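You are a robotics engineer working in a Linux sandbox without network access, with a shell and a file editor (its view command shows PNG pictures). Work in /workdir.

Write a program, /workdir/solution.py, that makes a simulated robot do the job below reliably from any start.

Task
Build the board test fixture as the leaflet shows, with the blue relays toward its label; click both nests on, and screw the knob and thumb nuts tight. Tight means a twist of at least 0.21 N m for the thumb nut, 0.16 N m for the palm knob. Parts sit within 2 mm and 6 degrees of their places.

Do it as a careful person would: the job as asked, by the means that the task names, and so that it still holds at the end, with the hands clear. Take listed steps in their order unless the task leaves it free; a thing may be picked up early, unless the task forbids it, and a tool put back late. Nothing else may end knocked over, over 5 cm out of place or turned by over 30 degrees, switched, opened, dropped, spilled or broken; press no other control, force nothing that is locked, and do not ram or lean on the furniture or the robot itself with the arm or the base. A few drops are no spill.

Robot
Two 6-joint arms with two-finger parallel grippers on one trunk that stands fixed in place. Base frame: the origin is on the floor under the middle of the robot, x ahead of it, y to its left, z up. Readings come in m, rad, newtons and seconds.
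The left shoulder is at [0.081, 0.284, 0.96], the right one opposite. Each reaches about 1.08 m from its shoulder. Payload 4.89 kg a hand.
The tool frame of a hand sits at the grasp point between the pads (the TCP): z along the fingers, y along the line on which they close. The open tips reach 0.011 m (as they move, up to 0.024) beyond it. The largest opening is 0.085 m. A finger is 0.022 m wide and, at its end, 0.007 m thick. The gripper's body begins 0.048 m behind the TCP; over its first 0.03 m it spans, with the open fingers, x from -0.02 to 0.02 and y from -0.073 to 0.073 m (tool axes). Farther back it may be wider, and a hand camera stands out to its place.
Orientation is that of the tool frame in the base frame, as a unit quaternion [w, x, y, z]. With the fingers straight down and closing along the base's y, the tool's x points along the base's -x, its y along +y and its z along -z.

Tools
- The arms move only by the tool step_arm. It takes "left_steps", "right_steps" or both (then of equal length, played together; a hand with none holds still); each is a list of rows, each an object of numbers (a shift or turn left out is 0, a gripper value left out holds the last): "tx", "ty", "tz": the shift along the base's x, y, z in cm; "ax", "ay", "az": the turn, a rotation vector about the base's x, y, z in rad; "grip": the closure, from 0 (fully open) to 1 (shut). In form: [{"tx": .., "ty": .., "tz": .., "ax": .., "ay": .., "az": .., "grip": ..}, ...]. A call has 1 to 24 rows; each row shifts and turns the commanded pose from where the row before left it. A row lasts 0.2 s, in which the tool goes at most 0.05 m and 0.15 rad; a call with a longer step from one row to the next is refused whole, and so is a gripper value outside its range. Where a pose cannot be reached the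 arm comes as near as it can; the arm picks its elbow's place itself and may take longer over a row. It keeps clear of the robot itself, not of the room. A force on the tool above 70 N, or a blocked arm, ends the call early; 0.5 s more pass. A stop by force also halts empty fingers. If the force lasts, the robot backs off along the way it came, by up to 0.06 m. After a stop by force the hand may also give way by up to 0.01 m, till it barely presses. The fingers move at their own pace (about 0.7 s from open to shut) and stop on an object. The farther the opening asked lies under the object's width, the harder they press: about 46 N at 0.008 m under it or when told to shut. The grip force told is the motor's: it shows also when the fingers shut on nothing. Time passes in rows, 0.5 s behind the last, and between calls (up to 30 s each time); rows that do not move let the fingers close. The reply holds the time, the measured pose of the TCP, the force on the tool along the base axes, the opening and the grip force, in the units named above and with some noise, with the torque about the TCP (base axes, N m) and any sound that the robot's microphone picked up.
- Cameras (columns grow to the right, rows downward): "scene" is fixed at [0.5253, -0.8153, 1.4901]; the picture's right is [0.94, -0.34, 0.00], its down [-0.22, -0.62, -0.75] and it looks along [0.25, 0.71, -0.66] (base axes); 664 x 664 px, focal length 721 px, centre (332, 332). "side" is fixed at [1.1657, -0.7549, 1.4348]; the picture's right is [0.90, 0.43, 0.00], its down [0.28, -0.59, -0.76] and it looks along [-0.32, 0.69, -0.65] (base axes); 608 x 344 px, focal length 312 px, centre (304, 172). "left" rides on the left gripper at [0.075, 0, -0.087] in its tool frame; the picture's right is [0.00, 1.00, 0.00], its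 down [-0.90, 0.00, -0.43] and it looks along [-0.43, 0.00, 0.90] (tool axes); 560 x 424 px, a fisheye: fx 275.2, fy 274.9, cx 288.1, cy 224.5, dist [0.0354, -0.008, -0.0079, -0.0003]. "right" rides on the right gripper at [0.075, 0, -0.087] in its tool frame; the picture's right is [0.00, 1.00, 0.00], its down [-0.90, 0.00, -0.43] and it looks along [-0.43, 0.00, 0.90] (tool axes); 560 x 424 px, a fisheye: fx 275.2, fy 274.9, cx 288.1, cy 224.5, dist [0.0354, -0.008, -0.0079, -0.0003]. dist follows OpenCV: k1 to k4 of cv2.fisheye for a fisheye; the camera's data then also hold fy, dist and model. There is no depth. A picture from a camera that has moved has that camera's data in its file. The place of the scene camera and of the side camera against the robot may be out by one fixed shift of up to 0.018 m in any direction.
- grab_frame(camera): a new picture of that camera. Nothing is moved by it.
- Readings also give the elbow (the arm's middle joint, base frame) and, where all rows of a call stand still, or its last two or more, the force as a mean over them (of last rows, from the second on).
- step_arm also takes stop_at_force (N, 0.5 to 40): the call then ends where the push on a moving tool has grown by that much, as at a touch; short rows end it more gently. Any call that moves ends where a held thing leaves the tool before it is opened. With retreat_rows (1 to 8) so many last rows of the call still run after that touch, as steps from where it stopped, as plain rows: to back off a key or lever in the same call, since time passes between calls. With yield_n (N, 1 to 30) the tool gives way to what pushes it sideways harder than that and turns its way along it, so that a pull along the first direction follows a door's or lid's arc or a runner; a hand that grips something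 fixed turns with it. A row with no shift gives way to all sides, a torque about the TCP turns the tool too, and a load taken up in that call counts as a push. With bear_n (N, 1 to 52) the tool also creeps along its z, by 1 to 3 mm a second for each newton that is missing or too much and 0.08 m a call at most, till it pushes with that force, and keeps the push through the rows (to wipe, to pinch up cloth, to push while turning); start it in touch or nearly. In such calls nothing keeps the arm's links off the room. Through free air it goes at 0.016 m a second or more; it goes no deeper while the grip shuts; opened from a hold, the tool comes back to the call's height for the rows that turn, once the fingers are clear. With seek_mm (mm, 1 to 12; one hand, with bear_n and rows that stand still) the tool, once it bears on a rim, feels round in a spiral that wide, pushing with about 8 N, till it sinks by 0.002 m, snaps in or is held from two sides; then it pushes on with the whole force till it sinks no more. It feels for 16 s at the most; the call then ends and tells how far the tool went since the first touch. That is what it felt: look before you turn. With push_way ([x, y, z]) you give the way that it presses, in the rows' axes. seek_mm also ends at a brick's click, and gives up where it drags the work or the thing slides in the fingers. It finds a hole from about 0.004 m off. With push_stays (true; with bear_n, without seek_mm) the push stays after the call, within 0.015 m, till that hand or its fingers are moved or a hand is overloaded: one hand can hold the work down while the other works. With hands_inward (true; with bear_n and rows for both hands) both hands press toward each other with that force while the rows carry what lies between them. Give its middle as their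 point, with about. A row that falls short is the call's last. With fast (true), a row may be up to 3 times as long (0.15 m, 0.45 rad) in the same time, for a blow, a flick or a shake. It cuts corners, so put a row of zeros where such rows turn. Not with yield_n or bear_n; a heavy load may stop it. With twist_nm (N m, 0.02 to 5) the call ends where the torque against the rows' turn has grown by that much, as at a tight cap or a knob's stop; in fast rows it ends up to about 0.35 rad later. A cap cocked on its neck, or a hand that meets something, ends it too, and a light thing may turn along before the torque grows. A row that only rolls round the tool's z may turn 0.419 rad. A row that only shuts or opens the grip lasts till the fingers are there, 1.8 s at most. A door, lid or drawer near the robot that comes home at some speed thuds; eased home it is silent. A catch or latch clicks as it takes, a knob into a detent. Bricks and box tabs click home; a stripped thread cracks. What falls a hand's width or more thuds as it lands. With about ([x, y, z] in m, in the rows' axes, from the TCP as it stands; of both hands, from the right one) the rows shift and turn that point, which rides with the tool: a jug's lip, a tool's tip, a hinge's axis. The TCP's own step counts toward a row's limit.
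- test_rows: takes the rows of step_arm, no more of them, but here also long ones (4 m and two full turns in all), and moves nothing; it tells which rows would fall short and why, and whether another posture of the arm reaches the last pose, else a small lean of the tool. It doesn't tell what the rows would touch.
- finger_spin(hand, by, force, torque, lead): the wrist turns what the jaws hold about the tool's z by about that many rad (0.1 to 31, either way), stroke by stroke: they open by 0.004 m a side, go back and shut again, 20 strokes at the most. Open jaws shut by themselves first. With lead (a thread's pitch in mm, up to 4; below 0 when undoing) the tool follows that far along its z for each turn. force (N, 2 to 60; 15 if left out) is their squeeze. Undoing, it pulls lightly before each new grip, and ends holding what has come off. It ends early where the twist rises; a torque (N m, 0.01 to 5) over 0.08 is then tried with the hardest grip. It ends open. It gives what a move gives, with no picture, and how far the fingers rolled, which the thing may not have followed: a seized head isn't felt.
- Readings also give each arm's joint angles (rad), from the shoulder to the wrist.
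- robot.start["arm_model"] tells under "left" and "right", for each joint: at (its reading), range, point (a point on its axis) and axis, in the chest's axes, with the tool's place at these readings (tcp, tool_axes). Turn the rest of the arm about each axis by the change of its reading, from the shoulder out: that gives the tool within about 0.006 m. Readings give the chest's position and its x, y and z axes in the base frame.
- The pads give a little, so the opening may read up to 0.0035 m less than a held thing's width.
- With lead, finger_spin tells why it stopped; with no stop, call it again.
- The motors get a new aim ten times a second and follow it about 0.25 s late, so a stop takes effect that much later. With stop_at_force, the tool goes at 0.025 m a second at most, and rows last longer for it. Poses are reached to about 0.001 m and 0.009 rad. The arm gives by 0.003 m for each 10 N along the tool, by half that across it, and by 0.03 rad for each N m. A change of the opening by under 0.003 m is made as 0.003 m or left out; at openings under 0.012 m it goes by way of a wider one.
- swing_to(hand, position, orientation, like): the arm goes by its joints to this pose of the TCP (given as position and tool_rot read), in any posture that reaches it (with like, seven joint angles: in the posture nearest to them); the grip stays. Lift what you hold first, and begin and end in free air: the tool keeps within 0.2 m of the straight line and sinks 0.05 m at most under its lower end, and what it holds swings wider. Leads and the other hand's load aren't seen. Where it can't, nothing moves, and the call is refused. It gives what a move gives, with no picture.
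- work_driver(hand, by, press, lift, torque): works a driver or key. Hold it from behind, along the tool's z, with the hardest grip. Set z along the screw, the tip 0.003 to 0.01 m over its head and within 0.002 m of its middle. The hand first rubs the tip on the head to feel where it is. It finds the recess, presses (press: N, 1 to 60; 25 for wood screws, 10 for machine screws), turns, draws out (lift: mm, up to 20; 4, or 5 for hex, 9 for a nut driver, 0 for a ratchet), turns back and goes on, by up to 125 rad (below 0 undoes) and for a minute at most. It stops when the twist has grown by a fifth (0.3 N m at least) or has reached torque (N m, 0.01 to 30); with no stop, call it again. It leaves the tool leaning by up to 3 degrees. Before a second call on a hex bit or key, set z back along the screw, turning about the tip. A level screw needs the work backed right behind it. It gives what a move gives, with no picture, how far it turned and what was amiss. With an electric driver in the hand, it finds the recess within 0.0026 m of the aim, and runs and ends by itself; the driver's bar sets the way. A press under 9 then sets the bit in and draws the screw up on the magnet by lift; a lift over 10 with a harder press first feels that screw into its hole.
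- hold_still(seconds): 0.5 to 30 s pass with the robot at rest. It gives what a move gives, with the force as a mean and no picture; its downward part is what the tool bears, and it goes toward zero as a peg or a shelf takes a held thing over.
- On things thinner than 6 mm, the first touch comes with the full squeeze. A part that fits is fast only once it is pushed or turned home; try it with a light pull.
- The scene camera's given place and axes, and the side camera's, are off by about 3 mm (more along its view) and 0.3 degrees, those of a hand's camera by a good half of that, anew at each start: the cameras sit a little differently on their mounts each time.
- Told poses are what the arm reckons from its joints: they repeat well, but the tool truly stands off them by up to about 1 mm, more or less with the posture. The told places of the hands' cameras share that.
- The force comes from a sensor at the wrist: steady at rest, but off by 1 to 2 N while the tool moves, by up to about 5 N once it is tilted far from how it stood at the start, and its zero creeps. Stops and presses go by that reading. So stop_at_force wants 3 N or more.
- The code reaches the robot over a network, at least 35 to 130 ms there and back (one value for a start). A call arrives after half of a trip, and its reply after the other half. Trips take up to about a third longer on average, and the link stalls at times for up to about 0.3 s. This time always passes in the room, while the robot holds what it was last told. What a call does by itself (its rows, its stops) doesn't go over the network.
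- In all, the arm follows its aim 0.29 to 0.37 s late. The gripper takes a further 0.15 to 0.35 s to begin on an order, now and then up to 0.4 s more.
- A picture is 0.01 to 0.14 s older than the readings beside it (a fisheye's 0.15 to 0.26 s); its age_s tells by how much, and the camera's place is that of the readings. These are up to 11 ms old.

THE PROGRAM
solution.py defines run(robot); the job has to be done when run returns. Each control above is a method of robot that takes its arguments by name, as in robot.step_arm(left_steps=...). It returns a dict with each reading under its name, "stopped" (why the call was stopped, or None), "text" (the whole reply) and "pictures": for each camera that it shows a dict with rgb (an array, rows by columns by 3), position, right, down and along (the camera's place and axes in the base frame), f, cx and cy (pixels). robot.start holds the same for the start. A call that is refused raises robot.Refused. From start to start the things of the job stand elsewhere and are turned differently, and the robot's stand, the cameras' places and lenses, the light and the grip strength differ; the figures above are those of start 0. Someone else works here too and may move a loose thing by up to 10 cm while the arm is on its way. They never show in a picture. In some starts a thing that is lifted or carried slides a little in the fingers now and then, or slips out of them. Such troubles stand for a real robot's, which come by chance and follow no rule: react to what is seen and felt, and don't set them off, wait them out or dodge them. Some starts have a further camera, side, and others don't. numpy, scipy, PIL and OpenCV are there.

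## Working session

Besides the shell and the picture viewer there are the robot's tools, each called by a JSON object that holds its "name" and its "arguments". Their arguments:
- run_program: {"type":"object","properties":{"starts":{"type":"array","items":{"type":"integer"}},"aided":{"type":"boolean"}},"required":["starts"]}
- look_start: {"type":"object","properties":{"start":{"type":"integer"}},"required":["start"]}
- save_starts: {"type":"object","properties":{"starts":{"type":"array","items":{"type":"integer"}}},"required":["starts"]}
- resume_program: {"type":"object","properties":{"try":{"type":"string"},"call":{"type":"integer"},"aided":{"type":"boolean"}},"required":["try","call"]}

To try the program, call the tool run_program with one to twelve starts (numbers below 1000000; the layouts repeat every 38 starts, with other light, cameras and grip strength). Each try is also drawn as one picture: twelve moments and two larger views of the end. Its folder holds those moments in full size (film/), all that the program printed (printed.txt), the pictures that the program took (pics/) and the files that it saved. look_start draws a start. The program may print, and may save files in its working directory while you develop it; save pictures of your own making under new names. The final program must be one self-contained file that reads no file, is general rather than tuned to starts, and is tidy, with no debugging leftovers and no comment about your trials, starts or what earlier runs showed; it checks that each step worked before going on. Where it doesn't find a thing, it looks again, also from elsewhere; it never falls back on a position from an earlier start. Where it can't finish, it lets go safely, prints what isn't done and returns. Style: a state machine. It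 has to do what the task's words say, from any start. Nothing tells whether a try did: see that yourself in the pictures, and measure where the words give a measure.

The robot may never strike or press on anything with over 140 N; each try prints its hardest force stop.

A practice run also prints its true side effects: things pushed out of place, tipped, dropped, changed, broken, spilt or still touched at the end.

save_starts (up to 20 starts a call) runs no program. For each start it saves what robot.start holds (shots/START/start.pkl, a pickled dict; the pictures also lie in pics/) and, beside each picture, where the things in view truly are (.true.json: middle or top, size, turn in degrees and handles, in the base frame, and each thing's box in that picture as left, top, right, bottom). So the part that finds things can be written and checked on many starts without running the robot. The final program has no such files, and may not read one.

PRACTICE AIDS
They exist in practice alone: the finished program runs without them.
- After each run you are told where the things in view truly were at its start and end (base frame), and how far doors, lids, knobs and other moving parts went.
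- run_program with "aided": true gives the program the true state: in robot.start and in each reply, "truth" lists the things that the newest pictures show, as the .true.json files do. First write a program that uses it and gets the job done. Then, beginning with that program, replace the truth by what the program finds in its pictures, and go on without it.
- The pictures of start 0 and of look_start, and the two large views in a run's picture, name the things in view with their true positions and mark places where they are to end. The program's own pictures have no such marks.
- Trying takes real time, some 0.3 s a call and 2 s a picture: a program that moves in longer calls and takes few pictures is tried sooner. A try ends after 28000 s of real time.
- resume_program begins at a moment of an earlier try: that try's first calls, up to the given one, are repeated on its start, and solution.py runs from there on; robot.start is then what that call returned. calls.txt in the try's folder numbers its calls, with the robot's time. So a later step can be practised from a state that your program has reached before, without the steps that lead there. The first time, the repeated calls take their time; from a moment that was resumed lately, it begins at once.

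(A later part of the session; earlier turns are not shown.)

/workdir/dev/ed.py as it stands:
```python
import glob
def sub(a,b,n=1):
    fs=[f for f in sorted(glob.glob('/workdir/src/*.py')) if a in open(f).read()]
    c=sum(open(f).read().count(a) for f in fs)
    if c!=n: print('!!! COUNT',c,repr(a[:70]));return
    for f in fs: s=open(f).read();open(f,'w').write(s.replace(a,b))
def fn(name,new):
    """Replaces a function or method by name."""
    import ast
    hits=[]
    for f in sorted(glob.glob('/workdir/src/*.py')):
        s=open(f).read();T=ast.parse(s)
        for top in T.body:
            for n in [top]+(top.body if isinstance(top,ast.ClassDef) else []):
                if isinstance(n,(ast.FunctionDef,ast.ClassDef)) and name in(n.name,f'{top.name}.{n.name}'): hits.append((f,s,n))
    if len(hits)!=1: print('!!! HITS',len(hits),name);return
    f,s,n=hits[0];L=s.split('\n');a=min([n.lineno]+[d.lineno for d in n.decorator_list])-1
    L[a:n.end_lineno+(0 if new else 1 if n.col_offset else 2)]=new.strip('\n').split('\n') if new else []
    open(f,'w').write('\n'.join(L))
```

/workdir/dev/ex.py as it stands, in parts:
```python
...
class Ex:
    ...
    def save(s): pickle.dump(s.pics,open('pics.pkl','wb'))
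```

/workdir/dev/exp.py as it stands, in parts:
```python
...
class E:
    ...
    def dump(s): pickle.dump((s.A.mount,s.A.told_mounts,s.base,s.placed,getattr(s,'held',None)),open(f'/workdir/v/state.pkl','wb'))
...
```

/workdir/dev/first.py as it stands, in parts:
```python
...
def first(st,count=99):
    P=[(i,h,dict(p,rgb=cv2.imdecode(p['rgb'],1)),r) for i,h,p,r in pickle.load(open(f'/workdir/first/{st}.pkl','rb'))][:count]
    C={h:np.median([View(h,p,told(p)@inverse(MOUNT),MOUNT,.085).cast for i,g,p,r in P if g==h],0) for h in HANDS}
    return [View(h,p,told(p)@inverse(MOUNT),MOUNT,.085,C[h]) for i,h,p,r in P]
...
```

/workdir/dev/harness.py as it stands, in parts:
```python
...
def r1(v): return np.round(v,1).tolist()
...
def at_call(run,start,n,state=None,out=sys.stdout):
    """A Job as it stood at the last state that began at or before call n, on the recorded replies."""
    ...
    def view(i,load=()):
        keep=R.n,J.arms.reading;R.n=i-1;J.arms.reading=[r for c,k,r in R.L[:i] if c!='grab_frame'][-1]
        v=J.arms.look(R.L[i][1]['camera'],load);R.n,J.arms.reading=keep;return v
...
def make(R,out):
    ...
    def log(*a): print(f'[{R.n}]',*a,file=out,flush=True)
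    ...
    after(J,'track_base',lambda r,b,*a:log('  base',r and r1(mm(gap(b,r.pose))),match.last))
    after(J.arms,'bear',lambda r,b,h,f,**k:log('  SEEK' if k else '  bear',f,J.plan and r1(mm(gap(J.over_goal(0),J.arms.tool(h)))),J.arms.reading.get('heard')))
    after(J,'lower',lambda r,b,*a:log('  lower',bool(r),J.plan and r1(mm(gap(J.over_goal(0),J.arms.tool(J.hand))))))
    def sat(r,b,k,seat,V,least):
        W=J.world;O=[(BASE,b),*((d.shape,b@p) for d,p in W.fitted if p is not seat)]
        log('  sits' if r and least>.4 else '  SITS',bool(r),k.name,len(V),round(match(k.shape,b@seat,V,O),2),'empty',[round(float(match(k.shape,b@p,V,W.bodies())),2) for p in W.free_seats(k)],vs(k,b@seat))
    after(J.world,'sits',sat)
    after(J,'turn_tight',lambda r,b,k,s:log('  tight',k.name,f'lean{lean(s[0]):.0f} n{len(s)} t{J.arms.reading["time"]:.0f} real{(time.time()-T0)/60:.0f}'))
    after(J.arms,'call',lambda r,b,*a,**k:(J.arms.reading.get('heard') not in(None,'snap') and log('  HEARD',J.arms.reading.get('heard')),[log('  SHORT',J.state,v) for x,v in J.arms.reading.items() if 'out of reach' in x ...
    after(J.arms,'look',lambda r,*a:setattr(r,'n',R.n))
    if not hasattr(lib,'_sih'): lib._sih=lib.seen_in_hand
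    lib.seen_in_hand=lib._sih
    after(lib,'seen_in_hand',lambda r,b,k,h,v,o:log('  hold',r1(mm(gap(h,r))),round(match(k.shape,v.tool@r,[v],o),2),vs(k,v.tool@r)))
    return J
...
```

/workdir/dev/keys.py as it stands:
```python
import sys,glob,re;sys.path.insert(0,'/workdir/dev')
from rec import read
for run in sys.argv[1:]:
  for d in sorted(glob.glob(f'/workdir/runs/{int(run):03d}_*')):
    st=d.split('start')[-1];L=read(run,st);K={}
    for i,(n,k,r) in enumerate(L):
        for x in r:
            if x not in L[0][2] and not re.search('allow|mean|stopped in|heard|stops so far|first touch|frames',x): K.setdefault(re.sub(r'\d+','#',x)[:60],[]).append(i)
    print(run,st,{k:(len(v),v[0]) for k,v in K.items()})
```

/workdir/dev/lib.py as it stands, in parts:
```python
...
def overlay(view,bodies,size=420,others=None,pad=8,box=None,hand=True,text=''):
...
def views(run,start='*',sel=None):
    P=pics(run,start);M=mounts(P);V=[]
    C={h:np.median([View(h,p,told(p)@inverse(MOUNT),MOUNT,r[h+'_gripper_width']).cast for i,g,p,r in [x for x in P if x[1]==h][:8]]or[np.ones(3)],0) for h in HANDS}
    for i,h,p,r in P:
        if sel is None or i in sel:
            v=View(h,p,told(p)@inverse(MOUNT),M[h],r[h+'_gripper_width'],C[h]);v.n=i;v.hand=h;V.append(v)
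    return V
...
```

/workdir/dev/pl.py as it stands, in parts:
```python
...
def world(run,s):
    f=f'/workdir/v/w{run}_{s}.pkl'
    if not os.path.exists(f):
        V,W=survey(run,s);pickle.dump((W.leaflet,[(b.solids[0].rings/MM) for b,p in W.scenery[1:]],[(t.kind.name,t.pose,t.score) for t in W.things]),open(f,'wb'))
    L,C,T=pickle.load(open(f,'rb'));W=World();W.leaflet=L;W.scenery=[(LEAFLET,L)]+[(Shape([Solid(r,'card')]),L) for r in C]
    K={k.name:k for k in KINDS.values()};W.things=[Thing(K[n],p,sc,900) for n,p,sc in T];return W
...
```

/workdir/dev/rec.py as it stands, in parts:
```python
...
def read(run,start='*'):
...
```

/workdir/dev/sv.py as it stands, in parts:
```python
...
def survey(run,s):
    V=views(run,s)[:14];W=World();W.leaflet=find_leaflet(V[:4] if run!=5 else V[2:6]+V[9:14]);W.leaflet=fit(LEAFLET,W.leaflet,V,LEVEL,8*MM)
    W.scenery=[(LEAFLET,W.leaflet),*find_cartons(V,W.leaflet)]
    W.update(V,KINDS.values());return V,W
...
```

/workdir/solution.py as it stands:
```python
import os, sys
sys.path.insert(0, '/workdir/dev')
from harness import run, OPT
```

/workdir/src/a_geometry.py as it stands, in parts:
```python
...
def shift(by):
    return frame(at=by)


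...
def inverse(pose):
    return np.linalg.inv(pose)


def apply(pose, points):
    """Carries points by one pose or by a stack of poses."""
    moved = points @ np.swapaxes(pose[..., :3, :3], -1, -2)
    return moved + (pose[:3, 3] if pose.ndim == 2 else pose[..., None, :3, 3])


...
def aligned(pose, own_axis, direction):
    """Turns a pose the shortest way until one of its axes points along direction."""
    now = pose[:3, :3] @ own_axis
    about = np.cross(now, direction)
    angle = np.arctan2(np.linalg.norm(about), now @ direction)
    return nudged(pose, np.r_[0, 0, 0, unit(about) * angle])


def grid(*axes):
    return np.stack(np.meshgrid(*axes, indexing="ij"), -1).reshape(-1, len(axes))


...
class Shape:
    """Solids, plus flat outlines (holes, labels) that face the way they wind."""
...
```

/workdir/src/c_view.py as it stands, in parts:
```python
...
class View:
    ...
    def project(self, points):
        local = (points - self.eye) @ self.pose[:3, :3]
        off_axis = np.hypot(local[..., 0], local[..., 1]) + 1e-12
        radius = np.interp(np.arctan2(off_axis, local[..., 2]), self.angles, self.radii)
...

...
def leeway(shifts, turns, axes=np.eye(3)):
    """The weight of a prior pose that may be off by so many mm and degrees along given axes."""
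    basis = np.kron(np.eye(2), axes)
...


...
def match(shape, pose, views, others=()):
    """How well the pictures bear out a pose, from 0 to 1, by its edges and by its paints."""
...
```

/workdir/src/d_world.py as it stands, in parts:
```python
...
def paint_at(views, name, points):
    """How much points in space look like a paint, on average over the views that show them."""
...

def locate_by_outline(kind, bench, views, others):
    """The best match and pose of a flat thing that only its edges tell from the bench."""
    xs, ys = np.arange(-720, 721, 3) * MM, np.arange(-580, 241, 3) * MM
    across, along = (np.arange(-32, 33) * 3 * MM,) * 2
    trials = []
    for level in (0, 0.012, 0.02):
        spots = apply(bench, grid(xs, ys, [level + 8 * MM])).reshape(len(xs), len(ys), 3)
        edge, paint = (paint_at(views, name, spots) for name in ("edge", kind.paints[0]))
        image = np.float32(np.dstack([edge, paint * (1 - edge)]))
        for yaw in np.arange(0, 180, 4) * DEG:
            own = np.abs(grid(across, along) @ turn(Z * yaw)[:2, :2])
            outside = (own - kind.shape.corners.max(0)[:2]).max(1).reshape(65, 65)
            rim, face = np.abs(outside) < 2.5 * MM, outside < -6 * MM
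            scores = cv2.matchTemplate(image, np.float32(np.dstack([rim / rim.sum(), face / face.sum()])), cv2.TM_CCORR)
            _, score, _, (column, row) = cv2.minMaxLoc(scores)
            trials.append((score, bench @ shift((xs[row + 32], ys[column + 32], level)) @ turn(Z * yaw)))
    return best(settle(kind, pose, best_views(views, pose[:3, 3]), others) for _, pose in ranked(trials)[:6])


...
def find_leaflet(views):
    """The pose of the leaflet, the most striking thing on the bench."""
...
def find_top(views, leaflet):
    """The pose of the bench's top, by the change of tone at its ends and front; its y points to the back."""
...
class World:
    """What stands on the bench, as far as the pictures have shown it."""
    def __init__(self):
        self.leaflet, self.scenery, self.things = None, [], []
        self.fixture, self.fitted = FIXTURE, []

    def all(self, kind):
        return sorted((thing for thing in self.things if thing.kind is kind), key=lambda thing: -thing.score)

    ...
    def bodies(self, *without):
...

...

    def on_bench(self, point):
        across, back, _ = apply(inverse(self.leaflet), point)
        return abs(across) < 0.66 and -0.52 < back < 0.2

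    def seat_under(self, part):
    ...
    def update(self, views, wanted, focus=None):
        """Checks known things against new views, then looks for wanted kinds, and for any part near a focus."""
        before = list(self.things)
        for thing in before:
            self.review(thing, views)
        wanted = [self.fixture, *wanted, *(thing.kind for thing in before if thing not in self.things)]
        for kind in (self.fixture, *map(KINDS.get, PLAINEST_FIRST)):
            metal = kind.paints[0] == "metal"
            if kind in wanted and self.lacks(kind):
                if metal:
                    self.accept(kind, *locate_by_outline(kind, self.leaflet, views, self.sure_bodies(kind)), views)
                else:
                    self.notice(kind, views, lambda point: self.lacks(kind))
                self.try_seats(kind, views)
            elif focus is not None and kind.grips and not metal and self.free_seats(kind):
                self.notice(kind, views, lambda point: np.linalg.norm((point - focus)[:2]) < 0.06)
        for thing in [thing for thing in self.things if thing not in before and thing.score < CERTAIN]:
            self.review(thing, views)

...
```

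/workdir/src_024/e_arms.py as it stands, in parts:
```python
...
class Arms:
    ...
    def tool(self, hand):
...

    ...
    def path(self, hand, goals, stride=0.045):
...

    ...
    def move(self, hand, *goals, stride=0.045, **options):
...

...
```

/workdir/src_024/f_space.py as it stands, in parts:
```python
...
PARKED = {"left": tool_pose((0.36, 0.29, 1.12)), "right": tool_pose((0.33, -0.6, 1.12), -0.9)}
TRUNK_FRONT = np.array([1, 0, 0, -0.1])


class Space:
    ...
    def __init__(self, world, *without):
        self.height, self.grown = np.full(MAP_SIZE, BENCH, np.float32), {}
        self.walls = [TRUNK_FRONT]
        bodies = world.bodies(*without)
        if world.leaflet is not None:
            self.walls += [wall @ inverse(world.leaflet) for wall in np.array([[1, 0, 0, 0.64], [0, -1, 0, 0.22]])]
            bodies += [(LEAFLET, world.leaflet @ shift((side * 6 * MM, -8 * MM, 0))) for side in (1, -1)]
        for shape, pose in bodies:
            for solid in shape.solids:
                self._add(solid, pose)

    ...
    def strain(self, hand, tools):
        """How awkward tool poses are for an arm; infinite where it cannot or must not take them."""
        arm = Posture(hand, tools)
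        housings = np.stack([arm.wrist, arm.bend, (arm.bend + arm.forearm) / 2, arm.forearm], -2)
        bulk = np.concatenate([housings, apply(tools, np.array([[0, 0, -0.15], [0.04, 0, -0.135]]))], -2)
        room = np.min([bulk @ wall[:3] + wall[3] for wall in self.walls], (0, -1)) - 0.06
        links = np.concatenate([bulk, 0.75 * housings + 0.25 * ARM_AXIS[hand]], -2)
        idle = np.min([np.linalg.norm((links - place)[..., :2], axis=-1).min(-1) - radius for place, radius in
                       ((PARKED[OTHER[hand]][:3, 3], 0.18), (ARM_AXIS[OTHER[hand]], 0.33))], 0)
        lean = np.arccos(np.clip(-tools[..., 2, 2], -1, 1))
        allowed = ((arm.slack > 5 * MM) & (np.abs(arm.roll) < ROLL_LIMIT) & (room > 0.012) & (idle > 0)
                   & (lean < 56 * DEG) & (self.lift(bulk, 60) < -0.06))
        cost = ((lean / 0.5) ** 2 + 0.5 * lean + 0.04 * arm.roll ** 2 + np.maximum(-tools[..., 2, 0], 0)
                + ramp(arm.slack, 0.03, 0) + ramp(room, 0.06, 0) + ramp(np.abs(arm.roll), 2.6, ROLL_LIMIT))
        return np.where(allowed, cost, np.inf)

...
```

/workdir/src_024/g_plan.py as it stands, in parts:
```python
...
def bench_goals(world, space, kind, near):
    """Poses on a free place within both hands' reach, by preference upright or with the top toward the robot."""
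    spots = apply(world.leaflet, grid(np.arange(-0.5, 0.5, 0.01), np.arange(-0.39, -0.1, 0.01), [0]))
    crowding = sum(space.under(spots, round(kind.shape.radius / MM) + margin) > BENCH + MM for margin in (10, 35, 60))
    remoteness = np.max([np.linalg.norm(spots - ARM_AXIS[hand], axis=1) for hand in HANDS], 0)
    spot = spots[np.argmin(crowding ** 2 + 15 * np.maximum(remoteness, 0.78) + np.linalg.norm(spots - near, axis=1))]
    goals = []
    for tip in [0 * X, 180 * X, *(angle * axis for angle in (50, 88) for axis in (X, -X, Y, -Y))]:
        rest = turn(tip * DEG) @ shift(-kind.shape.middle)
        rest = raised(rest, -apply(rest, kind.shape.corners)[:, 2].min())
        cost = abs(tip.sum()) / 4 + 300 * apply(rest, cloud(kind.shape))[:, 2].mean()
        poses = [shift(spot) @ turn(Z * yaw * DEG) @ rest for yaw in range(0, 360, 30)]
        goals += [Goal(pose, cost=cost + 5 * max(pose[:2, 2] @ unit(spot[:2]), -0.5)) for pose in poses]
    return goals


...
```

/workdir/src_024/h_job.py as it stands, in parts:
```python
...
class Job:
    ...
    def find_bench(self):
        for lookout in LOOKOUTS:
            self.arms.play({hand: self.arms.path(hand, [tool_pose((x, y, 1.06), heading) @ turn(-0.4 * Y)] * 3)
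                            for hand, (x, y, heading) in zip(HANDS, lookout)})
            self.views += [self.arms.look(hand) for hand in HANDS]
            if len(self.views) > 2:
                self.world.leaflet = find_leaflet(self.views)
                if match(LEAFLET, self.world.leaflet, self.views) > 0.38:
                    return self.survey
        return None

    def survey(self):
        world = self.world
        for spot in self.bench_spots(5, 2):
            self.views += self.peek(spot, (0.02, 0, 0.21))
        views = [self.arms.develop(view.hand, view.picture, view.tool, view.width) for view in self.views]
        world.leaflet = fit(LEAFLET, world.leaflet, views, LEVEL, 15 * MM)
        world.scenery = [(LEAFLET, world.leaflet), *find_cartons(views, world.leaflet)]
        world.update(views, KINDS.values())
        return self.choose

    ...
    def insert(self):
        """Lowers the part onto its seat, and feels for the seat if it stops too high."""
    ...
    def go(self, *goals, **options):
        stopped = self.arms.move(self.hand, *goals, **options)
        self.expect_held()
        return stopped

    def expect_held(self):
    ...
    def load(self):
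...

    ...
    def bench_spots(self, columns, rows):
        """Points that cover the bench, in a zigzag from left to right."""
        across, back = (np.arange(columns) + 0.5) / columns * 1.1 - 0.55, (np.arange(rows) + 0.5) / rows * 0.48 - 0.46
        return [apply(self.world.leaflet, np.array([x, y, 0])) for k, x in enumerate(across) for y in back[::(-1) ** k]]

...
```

```bash
cd /workdir && cat > /tmp/e.py <<'E'
import sys;sys.path.insert(0,'/workdir/dev')
from ed import *
sub('def locate_by_outline(kind, bench, views','def locate_by_outline(kind, top, views')
sub('np.arange(-580, 241, 3) * MM','np.arange(-420, 361, 3) * MM')
sub('spots = apply(bench, grid(xs, ys, [level','spots = apply(top, grid(xs, ys, [level')
sub('(score, bench @ shift(','(score, top @ shift(')
fn('find_cartons','''
def find_cartons(views, top):
    """Generous boxes round the cardboard cartons along the back of the bench."""
    xs, ys = np.arange(-660, 661, 6), np.arange(-20, 361, 6)
    seen = paint_at(views, "card", apply(top, grid(xs, ys, [45]) * MM).reshape(len(xs), len(ys), 3)) > 0.45
    solid = cv2.morphologyEx(seen.astype(np.uint8), cv2.MORPH_OPEN, np.ones((4, 4)))
    boxes = [box("card", 6 * rows + 24, 6 * columns + 24, 0, 70, (xs[row] + 3 * rows, ys[column] + 3 * columns))
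             for column, row, columns, rows, _ in cv2.connectedComponentsWithStats(solid)[2][1:]]
    return [(Shape([carton]), top) for carton in boxes]
''')
sub('''        self.leaflet, self.scenery, self.things = None, [], []
''','''        self.leaflet, self.top, self.scenery, self.things = None, None, [], []
        self.berth = 0.055
''')
fn('World.on_bench','''
    def on_bench(self, point):
        return (np.abs(apply(inverse(self.top), point)[:2]) < BENCH_HALVES + 0.01).all()
''')
sub('locate_by_outline(kind, self.leaflet,','locate_by_outline(kind, self.top,')
sub('''        self.walls = [TRUNK_FRONT]
''','''        self.walls, self.berth = [TRUNK_FRONT], world.berth
''')
sub('''        if world.leaflet is not None:
            self.walls += [wall @ inverse(world.leaflet) for wall in np.array([[1, 0, 0, 0.64], [0, -1, 0, 0.22]])]
''','''        if world.top is not None:
            self.walls += list(ROOM_WALLS @ inverse(world.top))
''')
sub('''TRUNK_FRONT = np.array([1, 0, 0, -0.1])
''','''TRUNK_FRONT = np.array([1, 0, 0, -0.105])
ROOM_WALLS = np.array([[1, 0, 0, BENCH_HALVES[0]], [0, -1, 0, BENCH_HALVES[1]]])
''')
sub('(0, -1)) - 0.06\n','(0, -1)) - self.berth\n')
sub('apply(world.leaflet, grid(np.arange(-0.5, 0.5, 0.01), np.arange(-0.39, -0.1, 0.01), [0]))','apply(world.top, grid(np.arange(-0.5, 0.5, 0.01), np.arange(kind.shape.radius - 0.27, 0.03, 0.01), [0]))')
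sub('''                self.world.leaflet = find_leaflet(self.views)
                if match(LEAFLET, self.world.leaflet, self.views) > 0.38:
''','''                self.world.find_furniture(self.views)
                if match(LEAFLET, self.world.leaflet, self.views) > 0.38:
''')
sub('''        world.leaflet = fit(LEAFLET, world.leaflet, views, LEVEL, 15 * MM)
        world.scenery = [(LEAFLET, world.leaflet), *find_cartons(views, world.leaflet)]
''','''        world.find_furniture(views)
        world.scenery = [(LEAFLET, world.leaflet), *find_cartons(views, world.top)]
''')
sub('''    def all(self, kind):
''','''    def find_furniture(self, views):
        self.leaflet = find_leaflet(views)
        self.top = find_top(views, self.leaflet)

    def all(self, kind):
''')
sub('/ rows * 0.48 - 0.46','/ rows * 0.48 - 0.33')
sub('apply(self.world.leaflet, np.array([x, y, 0]))','apply(self.world.top, np.array([x, y, 0]))')
E
python3 /tmp/e.py; grep -n "leaflet" src/*.py dev/*.py | grep -v "^src/d_world" | cut -c1-200; python3 dev/keys.py 24 | head -30; cat dev/sv.py dev/pl.py
```

```text
src/f_space.py:20:            bodies += [(LEAFLET, world.leaflet @ shift((side * 6 * MM, -8 * MM, 0))) for side in (1, -1)]
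src/h_job.py:5:# Where the hands first look for the leaflet: x, y and heading of the left hand, then of the right.
src/h_job.py:53:                if match(LEAFLET, self.world.leaflet, self.views) > 0.38:
src/h_job.py:63:        world.scenery = [(LEAFLET, world.leaflet), *find_cartons(views, world.top)]
dev/e1.py:93:                    self.accept(kind, *locate_by_outline(kind, self.leaflet, views, others), views)
dev/e1.py:137:                    self.accept(kind, *locate_by_outline(kind, self.leaflet, views, others), views)''','''                    self.accept(kind, *locate_by_outline(kind, self.leaflet, vie
dev/harness.py:13:    d=dict(n=R.n,state=name,leaflet=W.leaflet,cartons=[b[0].solids[0].rings for b in W.scenery[1:]],things=[th(t) for t in W.things],fitted=[(k.name,p) for k,p in W.fitted],
dev/harness.py:25:    W=J.world;K={k.name:k for k in KINDS.values()};W.leaflet=d['leaflet']
dev/harness.py:26:    W.scenery=[(LEAFLET,W.leaflet)]+[(Shape([Solid(r/MM,'card')]),W.leaflet) for r in d['cartons']]
dev/harness.py:66:            if name=='survey': x=[(t.kind.name.split()[-1],round(float(t.score),2)) for t in J.world.things if t.score<CERTAIN],len(J.world.things),J.world.leaflet[:2,3]
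dev/pl.py:6:        V,W=survey(run,s);pickle.dump((W.leaflet,[(b.solids[0].rings/MM) for b,p in W.scenery[1:]],[(t.kind.name,t.pose,t.score) for t in W.things]),open(f,'wb'))
dev/pl.py:7:    L,C,T=pickle.load(open(f,'rb'));W=World();W.leaflet=L;W.scenery=[(LEAFLET,L)]+[(Shape([Solid(r,'card')]),L) for r in C]
dev/sv.py:17:    V=views(run,s)[:14];W=World();W.leaflet=find_leaflet(V[:4] if run!=5 else V[2:6]+V[9:14]);W.leaflet=fit(LEAFLET,W.leaflet,V,LEVEL,8*MM)
dev/sv.py:18:    W.scenery=[(LEAFLET,W.leaflet),*find_cartons(V,W.leaflet)]
24 104 {'taken': (139, 2)}
24 105 {'taken': (146, 2), 'the left forearm leant on something, up to # N': (21, 307), 'hardest press of base, trunk or arm so far': (123, 308)}
24 107 {'taken': (160, 2)}
24 108 {'taken': (137, 2)}
24 110 {'taken': (141, 2)}
24 112 {'taken': (148, 2), 'the left forearm leant on something, up to # N': (10, 8), 'hardest press of base, trunk or arm so far': (560, 18)}
24 81 {'taken': (144, 2)}
24 86 {'taken': (135, 2)}
24 91 {'taken': (141, 2)}
24 94 {'taken': (130, 2)}
from lib import *
NAMES={'fixture base':'base','brass pillar':'pillar','spring sleeve':'sleeve','board nest':'nest'}
def report(W,s,verbose=False):
    T=truth(s);used=set();out=[];sc=[]
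    for t in T:
        n=NAMES.get(t['name'],t['name']);C=[x for x in W.things if x.kind.name==n]
        x=min(C,key=lambda x:np.linalg.norm(x.middle-t['centre']),default=None)
        if x is None or np.linalg.norm(x.middle-t['centre'])>.02: out.append(f"MISS {n} {t['centre']}");continue
        used.add(x);d=(x.middle-t['centre'])*1e3;tilt=np.arccos(abs(x.pose[2,2]) if x.kind.reversible else x.pose[2,2])/DEG
        p=360/x.kind.symmetry;dy=0 if x.kind.symmetry==ROUND else (np.arctan2(x.pose[1,0],x.pose[0,0])/DEG-t['yaw']+p/2)%p-p/2
        sc.append(x.score)
        if verbose or np.abs(d).max()>3 or abs(tilt-t['tilt'])>8 or abs(dy)>6 or x.score<CERTAIN: out.append(f"{n} d{d.round(1)} tilt {tilt:.0f}/{t['tilt']} dyaw {dy:.0f} s{x.score:.2f}")
    for k in KINDS.values():
        if len(W.all(k))!=len(k.places): out.append(f"COUNT {k.name} {[(x.middle.round(3).tolist(),round(float(x.score),2)) for x in W.all(k) if x not in used]}")
    return f'median {np.median(sc):.2f} '+'; '.join(out)
def survey(run,s):
    V=views(run,s)[:14];W=World();W.leaflet=find_leaflet(V[:4] if run!=5 else V[2:6]+V[9:14]);W.leaflet=fit(LEAFLET,W.leaflet,V,LEVEL,8*MM)
    W.scenery=[(LEAFLET,W.leaflet),*find_cartons(V,W.leaflet)]
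    W.update(V,KINDS.values());return V,W
if __name__=='__main__':
    for a in sys.argv[1:]:
        run,s=map(int,a.split(':'));t=time.time();V,W=survey(run,s)
        print(a,f'{time.time()-t:.0f}s',report(W,s),flush=True)
    save([overlay(v,W.bodies(),560,box=(0,0,560,424)) for v in V[5:14]],3)
from sv import *
import os
def world(run,s):
    f=f'/workdir/v/w{run}_{s}.pkl'
    if not os.path.exists(f):
        V,W=survey(run,s);pickle.dump((W.leaflet,[(b.solids[0].rings/MM) for b,p in W.scenery[1:]],[(t.kind.name,t.pose,t.score) for t in W.things]),open(f,'wb'))
    L,C,T=pickle.load(open(f,'rb'));W=World();W.leaflet=L;W.scenery=[(LEAFLET,L)]+[(Shape([Solid(r,'card')]),L) for r in C]
    K={k.name:k for k in KINDS.values()};W.things=[Thing(K[n],p,sc,900) for n,p,sc in T];return W
def lean(t): return np.arccos(np.clip(-t[2,2],-1,1))/DEG
def short(p): return f"{p.hand[0]} c{total_cost(p):.1f} {lean(p.pick):.0f}/{lean(p.goal.pose@inverse(p.hold)):.0f} g{(p.opening-p.grip.width)*500:.0f}/{(p.release-p.grip.width)*500:.0f}" if p else 'NONE'
if __name__=='__main__':
  for a in sys.argv[1:]:
    W=world(*map(int,a.split(':')));out=[];t0=time.time()
    for k in STEPS:
        for part in W.all(k):
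            if not W.free_seats(k): break
            p=plan_move(W,part,[]);o=short(p)
            if p is None:
                p=plan_move(W,part,[],False);o+=' RELAY '+short(p)
                if p: part.pose=p.goal.pose;p=plan_move(W,part,[]);o+=' > '+short(p)
            W.things.remove(part);seat=p.goal.seat if p else W.free_seats(k)[0]
            if k.twist: r=plan_stroke(W,k,seat);o+=f' stroke {r and (r[0][0],len(r[1]),round(lean(r[1][0])))}'
            W.assemble([*W.fitted,(k,seat)])
            if not p or total_cost(p)>2.5 or 'NONE' in o or (k.twist and (not r or len(r[1])<35)): out.append(k.name.split()[-1]+' '+o)
    print(a,f'{time.time()-t0:.0f}s',' | '.join(out),flush=True)
```

```bash
cd /workdir && cat > /tmp/e.py <<'E'
import sys;sys.path.insert(0,'/workdir/dev')
from ed import *
sub('''        stopped = self.arms.move(self.hand, *goals, **options)
''','''        stopped = self.arms.move(self.hand, *goals, **options)
        if "leant on" in self.arms.reading["text"]:
            self.world.berth = min(self.world.berth + 0.012, 0.1)
''')
def rep(f,a,b):
    s=open(f).read();assert a in s,a;open(f,'w').write(s.replace(a,b))
rep('dev/harness.py','leaflet=W.leaflet,','leaflet=W.leaflet,top=W.top,')
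rep('dev/harness.py',"W.leaflet=d['leaflet']","W.leaflet=d['leaflet'];W.top=d.get('top',W.leaflet@shift(-.13*Y))")
rep('dev/harness.py',"'card')]),W.leaflet)","'card')]),d.get('top',W.leaflet))")
rep('dev/harness.py',"J.world.leaflet[:2,3]","r1(J.world.top[:2,3]*1e3)")
rep('dev/harness.py',"if 'out of reach' in x]","if 'out of reach' in x or 'leant' in x]")
rep('dev/harness.py',"log('  SHORT',J.state,v)","log('  SHORT',J.state,v,x*('leant' in x))")
rep('dev/sv.py',"V=views(run,s)[:14];W=World();W.leaflet=find_leaflet(V[:4] if run!=5 else V[2:6]+V[9:14]);W.leaflet=fit(LEAFLET,W.leaflet,V,LEVEL,8*MM)","from first import first;V=first(s,14);W=World();W.find_furniture(V)")
rep('dev/sv.py',"find_cartons(V,W.leaflet)","find_cartons(V,W.top)")
rep('dev/pl.py',"pickle.dump((W.leaflet,","pickle.dump((W.leaflet,W.top,")
rep('dev/pl.py',"L,C,T=pickle.load(open(f,'rb'));W=World();","L,B,C,T=pickle.load(open(f,'rb'));W=World();W.top=B;")
rep('dev/pl.py',"'card')]),L)","'card')]),B)")
E
python3 /tmp/e.py; rm -f v/w*.pkl; cat dev/rec.py; python3 - <<'E'
import sys;sys.path.insert(0,'/workdir/dev')
from rec import read
L=read(24,112)
print(L[8][2].keys()); print(L[8][2].get('text'))
E
(python3 dev/pl.py 0:105 0:112 0:91 0:93 0:99 0:80 0:81 0:86 0:90 > /tmp/a.txt 2>&1 &  python3 dev/pl.py 0:107 0:97 0:104 0:94 0:108 0:92 0:100 0:101 0:110 > /tmp/b.txt 2>&1; wait; cat /tmp/a.txt /tmp/b.txt)
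```

```text
import pickle,time,glob,os,cv2
def slim(r): return {**r,'pictures':{c:{k:v for k,v in p.items() if k!='rgb'} for c,p in (r.get('pictures') or {}).items()}}
class Rec:
    """Wraps the robot and records every call and reply."""
    def __init__(s,robot): s._r=robot;s.start=robot.start;s.Refused=robot.Refused;s.f=open('rec.pkl','wb');s.n=0;s.truth=[];pickle.dump(('start',{},slim(robot.start)),s.f)
    def __getattr__(s,name):
        def call(**k):
            r=getattr(s._r,name)(**k);s.n+=1;s.truth=r.get('truth') or [];pickle.dump((name,k,slim(r)),s.f);s.f.flush();return r
        return call
class Pic(dict):
    def __missing__(s,k): return cv2.imread(s['file'])[...,::-1].copy()
def folder(run,start='*'): return glob.glob(f'/workdir/runs/{int(run):03d}_start{start}')[0]
def read(run,start='*'):
    d=folder(run,start);f=open(d+'/rec.pkl','rb');L=[]
    files=iter(sorted([x for x in (glob.glob(d+'/pics/*.png') or glob.glob(d+'/keep/*.png')) if '/000_' not in x],key=lambda x:int(os.path.basename(x).split('_')[0])))
    while True:
        try: n,k,r=pickle.load(f)
        except Exception: return L
        if n=='grab_frame':
            c=k['camera']
            if 'rgb' not in r['pictures'][c]: r['pictures'][c]=Pic(r['pictures'][c],file=next(files,None))
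        L.append((n,k,r))
dict_keys(['stopped', 'text', 'time', 'left_position', 'left_tool_rot', 'left_wrist_force', 'left_mean force', 'left_wrist_torque', 'left_gripper_width', 'left_grasp_force', 'left_joint angles', 'left_elbow', 'right_position', 'right_tool_rot', 'right_wrist_force', 'right_mean force', 'right_wrist_torque', 'right_gripper_width', 'right_grasp_force', 'right_joint angles', 'right_elbow', "left joints allow a turn about the tool's z of", 'the left forearm leant on something, up to 40 N', 'chest position', 'chest axes', 'stops so far', 'stopped in row 12 (left hand)', 'truth', 'pictures'])
time: 14.4
left_position: [0.7848, 0.4818, 0.9601]
left_tool_rot: [0.014, -0.051, 0.999, -0.008]
left_wrist_force: [0.4, 0.6, -0.5]
left_mean force: [-0.68, -5.39, -1.57]
left_wrist_torque: [-0.08, 0.08, -0.01]
left_gripper_width: 0.0851
left_grasp_force: 0.0
left_joint angles: [-0.278, 0.583, 0.0, 1.286, 1.89, 1.55, -0.175]
left_elbow: [0.2868, 0.4771, 1.3149]
right_position: [0.3308, -0.6, 1.12]
right_tool_rot: [0.0, 0.434, 0.901, -0.001]
right_wrist_force: [-0.5, -0.1, 0.4]
right_mean force: [-0.38, 1.72, 0.39]
right_wrist_torque: [0.03, -0.08, -0.01]
right_gripper_width: 0.0851
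right_grasp_force: 0.0
right_joint angles: [-1.011, -0.476, 0.0, 1.986, 1.51, 1.573, -0.115]
right_elbow: [-0.0381, -0.251, 1.3379]
left joints allow a turn about the tool's z of: [2.793, -3.142]
the left forearm leant on something, up to 40 N
chest position: [0.0001, 0.0001, 0.96]
chest axes: [[1.0, 0.0001, 0.0], [-0.0001, 1.0, -0.0001], [0.0, 0.0001, 1.0]]
stops so far: 1
stopped in row 12 (left hand): the arm was blocked; the commanded pose is now the measured one
0:105 12s nest l c3.3 10/10 g6/6 | nest NONE RELAY l c5.5 10/10 g6/6 > r c0.3 0/0 g6/6
0:112 7s 
0:91 9s pillar l c2.5 16/16 g6/6 | pillar r c6.9 38/38 g6/6
0:93 11s 
0:99 16s block r c2.8 10/10 g6/6 | pin r c5.1 30/30 g6/6
0:80 13s pillar l c2.8 16/16 g6/6 | nest NONE RELAY l c37.5 45/47 g6/6 > l c9.1 52/36 g6/6 | nest NONE RELAY l c35.5 38/54 g6/6 > l c8.5 52/36 g6/6 | pin r c3.0 16/16 g6/6
0:81 10s 
0:86 13s 
0:90 10s pillar l c6.7 45/30 g6/6
0:107 15s pillar l c4.6 22/22 g6/4 | pin NONE RELAY r c17.6 52/53 g2/6 > r c0.2 0/0 g6/6
0:97 13s nest l c5.3 6/5 g6/6 | sleeve r c3.2 22/22 g6/6 | pin l c3.5 16/16 g6/6
0:104 11s block l c2.5 30/1 g6/6
0:94 10s block l c3.0 5/5 g6/3
0:108 11s 
0:92 11s 
0:100 12s pillar l c2.9 16/16 g6/6 | pillar l c7.6 38/42 g6/6
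0:101 13s pillar l c4.7 22/23 g6/4 | plate r c4.4 6/5 g6/6 | block l c3.1 10/10 g6/3 | block r c8.1 8/0 g6/6 | pin l c5.1 30/30 g6/6 | pin l c2.8 16/16 g6/6 | knob r c3.0 22/21 g6/6 stroke ('r', 42, 0) | nut r c1.1 10/10 g6/6 stroke ('l', 20, 5)
0:110 11s nest l c4.7 22/22 g6/6
```

```bash
cd /workdir; sed -n 1,75p runs/024_start107/log.txt | cut -c1-170; cat dev/lg.py dev/calls.py
```

```text
[28] survey > choose ([('pin', 0.63), ('pin', 0.63)], 22, array([ 0.98, -0.05])) 
[32] study > grasp relay board [620.3, -69.1, 747.4] up1.00 s0.90 r c1.1 lean1/0 g6/6 err(-1,-1,-1;1/0) cpu32 t75 real3 
[42]   hold [-0.1, 0.1, -0.2, -0.0, -0.0, -0.0] 0.87 err(0,-0,-2;0/1)
[42]   base [1.3, 0.5, -0.6, -0.2, -0.1, -0.3] [0.79 0.92]
[45]   hold [0.1, 0.0, -0.2, -0.0, -0.1, 0.0] 0.85 err(-1,0,-1;0/1)
[45]   base [-0.2, -0.2, 0.1, -0.1, 0.0, -0.1] [0.76 0.88]
[47]   lower True [0.0, 0.5, 0.1, -0.1, 0.2, -0.3]
[47] insert > release h0.1 clicks0 
[50]   sits True relay board 1 0.75 empty [] err(-0,-1,-1;0/0)
[56] study > grasp pillar [733.4, 180.5, 759.8] up1.00 s0.76 l c0.6 lean0/0 g6/6 err(0,-1,-0;0/0) cpu36 t120 real4 
[66]   hold [-0.2, 0.1, -0.1, 0.1, -0.5, 0.0] 0.8 err(-0,-1,-0;1/1)
[66]   base [0.9, -0.0, 0.5, 0.4, 0.1, -0.2] [0.81 0.83]
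[70]   hold [0.2, 0.1, 0.1, -0.0, 0.3, 0.1] 0.75 err(0,-0,-0;0/0)
[70]   base [-0.3, 0.2, 0.6, 0.0, 0.0, -0.0] [0.82 0.83]
[72]   lower True [-0.1, 0.4, 0.1, -0.1, 0.2, -0.3]
[72] insert > release h0.1 clicks0 
[75]   sits True pillar 1 0.72 empty [0.0, 0.0, 0.0] err(0,-0,-0;0/0)
[82] study > grasp pillar [867.7, 306.4, 760.0] up1.00 s0.83 l c1.9 lean5/5 g6/4 err(1,-1,-0;0/0) cpu39 t162 real4 
[92]   hold [-0.3, 0.3, 0.0, -0.0, 0.2, 0.1] 0.77 err(0,0,0;0/1)
[92]   base [0.1, -0.1, 0.1, -0.1, -0.1, -0.1] [0.75 0.86]
[95]   hold [0.0, 0.0, 0.0, -0.0, 0.0, -0.0] 0.27 err(1,-0,1;0/0)
[95]   base [-0.1, 0.1, 0.3, 0.1, 0.1, 0.0] [0.72 0.86]
[97]   lower True [0.5, 0.2, 0.2, -0.0, 0.1, 0.0]
[97] insert > release h0.2 clicks0 
[100]   SITS False pillar 1 0.4 empty [0.0, 0.0] err(0,-1,0;0/0)
[109]   base [-0.2, 0.4, 0.1, -0.0, -0.2, 0.1] [0.56 0.85]
[109]   SITS True pillar 2 0.57 empty [0.0, 0.0] err(-0,-0,0;0/0)
[114] study > grasp pillar [882.3, 34.8, 760.5] up1.00 s0.86 r c1.5 lean10/10 g6/6 err(-2,-1,0;0/0) cpu44 t235 real6 
[124]   hold [0.2, -0.1, 0.3, -0.1, -0.1, 0.0] 0.79 err(-2,1,0;0/0)
[124]   base [-1.8, -0.5, -1.5, -0.1, 0.3, 0.2] [0.76 0.81]
[127]   hold [-0.2, -0.2, 0.2, 0.1, -0.3, -0.1] 0.72 err(-1,-0,1;0/0)
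[127]   base [0.5, -0.0, -0.2, 0.0, 0.1, 0.0] [0.75 0.84]
[129]   lower True [-0.0, 0.2, 1.6, -0.0, -0.2, 0.1]
[129] insert > release h1.6 clicks0 
[132]   sits True pillar 1 0.68 empty [0.0] err(-0,-1,-1;0/0)
[138] study > grasp pillar [947.9, 85.9, 761.0] up1.00 s0.92 l c4.7 lean22/22 g6/4 err(-0,-0,1;0/0) cpu46 t278 real7 
[148]   hold [-0.7, 0.2, -0.3, -0.2, -0.2, -0.0] 0.63 err(0,-0,0;0/1)
[148]   base [1.8, 0.3, 0.7, 0.1, -0.2, -0.4] [0.65 0.87]
[151]   hold [-8.9, -0.1, 1.4, -0.1, -10.0, -0.2] 0.84 ERR(-2,4,-5;10/1)
[151]   base [-0.2, -0.0, 0.1, 0.1, 0.0, -0.1] [0.63 0.86]
[153]   lower True [0.2, -0.6, 2.0, -0.3, -0.1, 0.3]
[153] insert > release h2.0 clicks0 
[156]   SITS False pillar 1 0.47 empty [] ERR(2,-11,5;0/84)
[163]   base [-1.6, -0.2, -0.7, -0.2, 0.1, 0.5] [0.61 0.83]
[163]   SITS False pillar 2 0.4 empty [] ERR(1,-11,5;0/84)
[163] check SETBACK the pillar is not in its place 
[164] recover > choose  
[170] follow > choose  []
[177] study > grasp pillar [880.4, -134.9, 764.8] up-0.12 s0.75 r c17.7 lean5/28 g4/6 RELAY err(0,0,1;83/84) cpu52 t356 real8 
[185] grasp SETBACK the fingers missed the pillar stopped in row 1 (right hand): the held thing left the tool; the commanded pose is now the
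[186] recover > choose  
[193] study > grasp pillar [884.2, -136.1, 762.4] up0.01 s0.80 r c20.1 lean0/41 g3/6 RELAY err(-1,-0,-2;89/90) cpu55 t391 real9 
[202]   hold [-0.3, -0.1, -2.1, -0.0, 0.8, 0.1] 0.77 err(0,-0,-1;89/90)
[205]   lower True [-0.2, 0.3, -1.1, -0.1, -0.2, 0.0]
[207] set_down > choose  
[216]   base [1.4, -1.0, -0.4, -0.1, -0.1, 0.1] [0.59 0.83]
[216]   sits True relay board 3 0.71 empty [] err(0,-2,-1;0/0)
[216]   sits True pillar 3 0.66 empty [0.0] err(-0,-1,-1;0/0)
[216]   sits True pillar 3 0.65 empty [0.0] err(-0,-2,-1;0/0)
[216]   sits True pillar 3 0.64 empty [0.0] err(1,-2,-1;0/0)
[216] audit > choose  
[220] study > grasp pillar [582.3, -107.4, 746.2] up-0.02 s0.78 r c8.4 lean52/37 g6/6 err(-1,-1,0;91/90) cpu59 t442 real10 
[230]   hold [1.0, -0.2, 0.6, 0.0, 1.5, -0.1] 0.99 err(0,-1,0;178/179)
[230]   base [-0.6, 0.5, 0.1, 0.2, -0.1, -0.1] [0.66 0.83]
[233]   hold [0.1, -0.0, -0.1, 0.1, 0.1, -0.0] 0.99 err(-0,-0,0;180/178)
[233]   base [0.3, 0.3, -0.6, -0.2, -0.0, 0.2] [0.63 0.85]
[235]   lower True [-0.1, -0.1, 1.0, -0.2, -0.2, -0.1]
[235] insert > release h1.0 clicks0 
[238]   sits True pillar 1 0.97 empty [] err(0,-1,-1;180/180)
[244] study > grasp probe plate [790.2, -307.6, 763.2] up1.00 s0.74 r c0.2 lean0/0 g6/6 err(-1,-1,-1;0/0) cpu62 t485 real11 
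[254]   hold [-0.0, -0.1, -0.4, 0.0, -0.0, -0.2] 0.93 err(-1,-0,-2;0/0)
[254]   base [-0.3, 1.2, 0.2, 0.1, 0.1, -0.2] [0.76 0.8 ]
[258]   hold [0.0, -0.0, -0.0, 0.0, -0.0, -0.0] 0.93 err(-0,-1,-1;0/0)
[258]   base [-0.0, 0.0, 0.1, 0.0, 0.0, 0.0] [0.76 0.8 ]
[260]   lower True [0.2, -0.5, 0.2, 0.0, 0.1, 0.0]
"""Condensed log: only what is unusual."""
import sys,glob,re,ast
import os;N=int(os.environ.get('N',30))
for a in sys.argv[1:]:
  run,st=(a.split(':')+['*'])[:2]
  for d in sorted(glob.glob(f'/workdir/runs/{int(run):03d}_start{st}')):
    n=int(d.split('start')[-1]);print('==',n,'layout',n%38);L=open(d+'/log.txt').read().splitlines();cur=None;out=[]
    for l in L:
        show=True;v=re.findall(r'\[(-?\d+\.\d+(?:, -?\d+\.\d+){5})\]',l);v=v and [abs(float(x)) for x in v[0].split(',')]
        if 'study > grasp' in l:
            cur=l;show=float(re.search(r' c(\d+\.\d)',l)[1])>4 or 'RELAY' in l or 'ERR' in l or 'up1.00' not in l or float(re.search(r' s(\d\.\d+)',l)[1])<.68
        elif '  hold' in l: show=max(v[:3])>1.5 or max(v[3:])>3 or 'ERR' in l
        elif '  base' in l: show=not v or max(v[:3])>2.2 or v[5]>1
        elif '  lower' in l: show='False' in l
        elif 'insert >' in l or 'push_home >' in l or '  bear' in l or ('  sits' in l and 'ERR' not in l) or 'slipped' in l and 'DROP' in ''.join(out[-2:]) or 'HEARD thud' in l or 'recover >' in l: show=False
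        elif 'survey' in l: show='([], 21' not in l
        if show:
            if cur and cur!=l: out.append(cur)
            cur=None;out.append(l)
    last=[l for l in L if 'real' in l][-1:]
    out=[re.sub(r' cpu\d+ t\d+ real\d+|study > |np.float64|stopped in row|; the commanded.*','',l)[:140] for l in out]
    print('\n'.join(out if len(out)<N else out[:N-6]+['...']+out[-4:]),'|',last and last[0][-24:])
import sys;sys.path.insert(0,'/workdir/dev')
import numpy as np
from rec import read
run,st=(sys.argv[1].split(':')+['*'])[:2]
L=read(run,st)
for i in range(int(sys.argv[2]),min(len(L),int(sys.argv[3])+1)):
    n,k,r=L[i]
    if n=='grab_frame': print(i,'pic',k['camera']);continue
    for h in [h for h in ('left','right') if h+'_steps' in k or k.get('hand')==h]:
        S=k.get(h+'_steps',[]);tot=np.round([sum(s.get(a,0) for s in S)*10 for a in('tx','ty','tz')],1)
        print(i,n if n!='step_arm' else '',h[0],len(S),tot.tolist() if S and 'tx' in S[0] else '',{a:(round(b,3) if isinstance(b,float) else b) for a,b in k.items() if '_steps' not in a and a!='hand'} or '',[round((1-s['grip'])*85.2,1) for s in S if 'grip' in s] or '',r['time'],r[h+'_position'],'w',r[h+'_gripper_width'],r[h+'_grasp_force'],r[h+'_wrist_force'],r[h+'_wrist_torque'],(r['stopped'] or '')[:75],{x[:50]:str(r[x])[:200] for x in r if x not in L[0][2] and 'allow' not in x and 'mean' not in x and 'stopped in' not in x} or '')
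```

```bash
cd /workdir && cat > /tmp/t.py <<'E'
import sys;sys.path.insert(0,'/workdir/dev')
from harness import *
ims=[]
for n0,ns in ((146,(148,151)),(90,(92,95))):
  J=at_call(24,107,n0,'carry',open('/dev/null','w'))
  hold=J.plan.hold;O=J.world.bodies()
  for n in ns:
    v=J.view(n,[(PILLAR,hold)]);e=v.tool@hold;axes=aligned(v.tool,Z,-Z)[:3,:3]
    c=v.project(apply(e,PILLAR.middle));box=(*(c-60),*(c+60))
    ims.append(overlay(v,[(PILLAR,e)],300,O,box=box,text=f'{n} {match(PILLAR,e,[v],O):.2f} {match.last}'))
    for doubt, slide, tilt, search in ((0, (0.7, 0.3, 0.6), 1.2, 2.5), (0.1, (1, 0.3, 5), 2, 6), (0.18, (6, 0.3, 6), 12, 8)):
        prior = leeway(slide, (0.3, tilt, 0.5), axes)
        p=fit(PILLAR,e,[v],prior,search*MM,O)
        ims.append(overlay(v,[(PILLAR,p)],300,O,box=box,text=f'{match(PILLAR,p,[v],O):.2f} {match.last} {gap(e,p)@prior@gap(e,p):.1f}'))
    hold=lib._sih(J.kind,hold,v,O)
save(ims,4)
E
python3 /tmp/t.py
```

```text
(no output)
```

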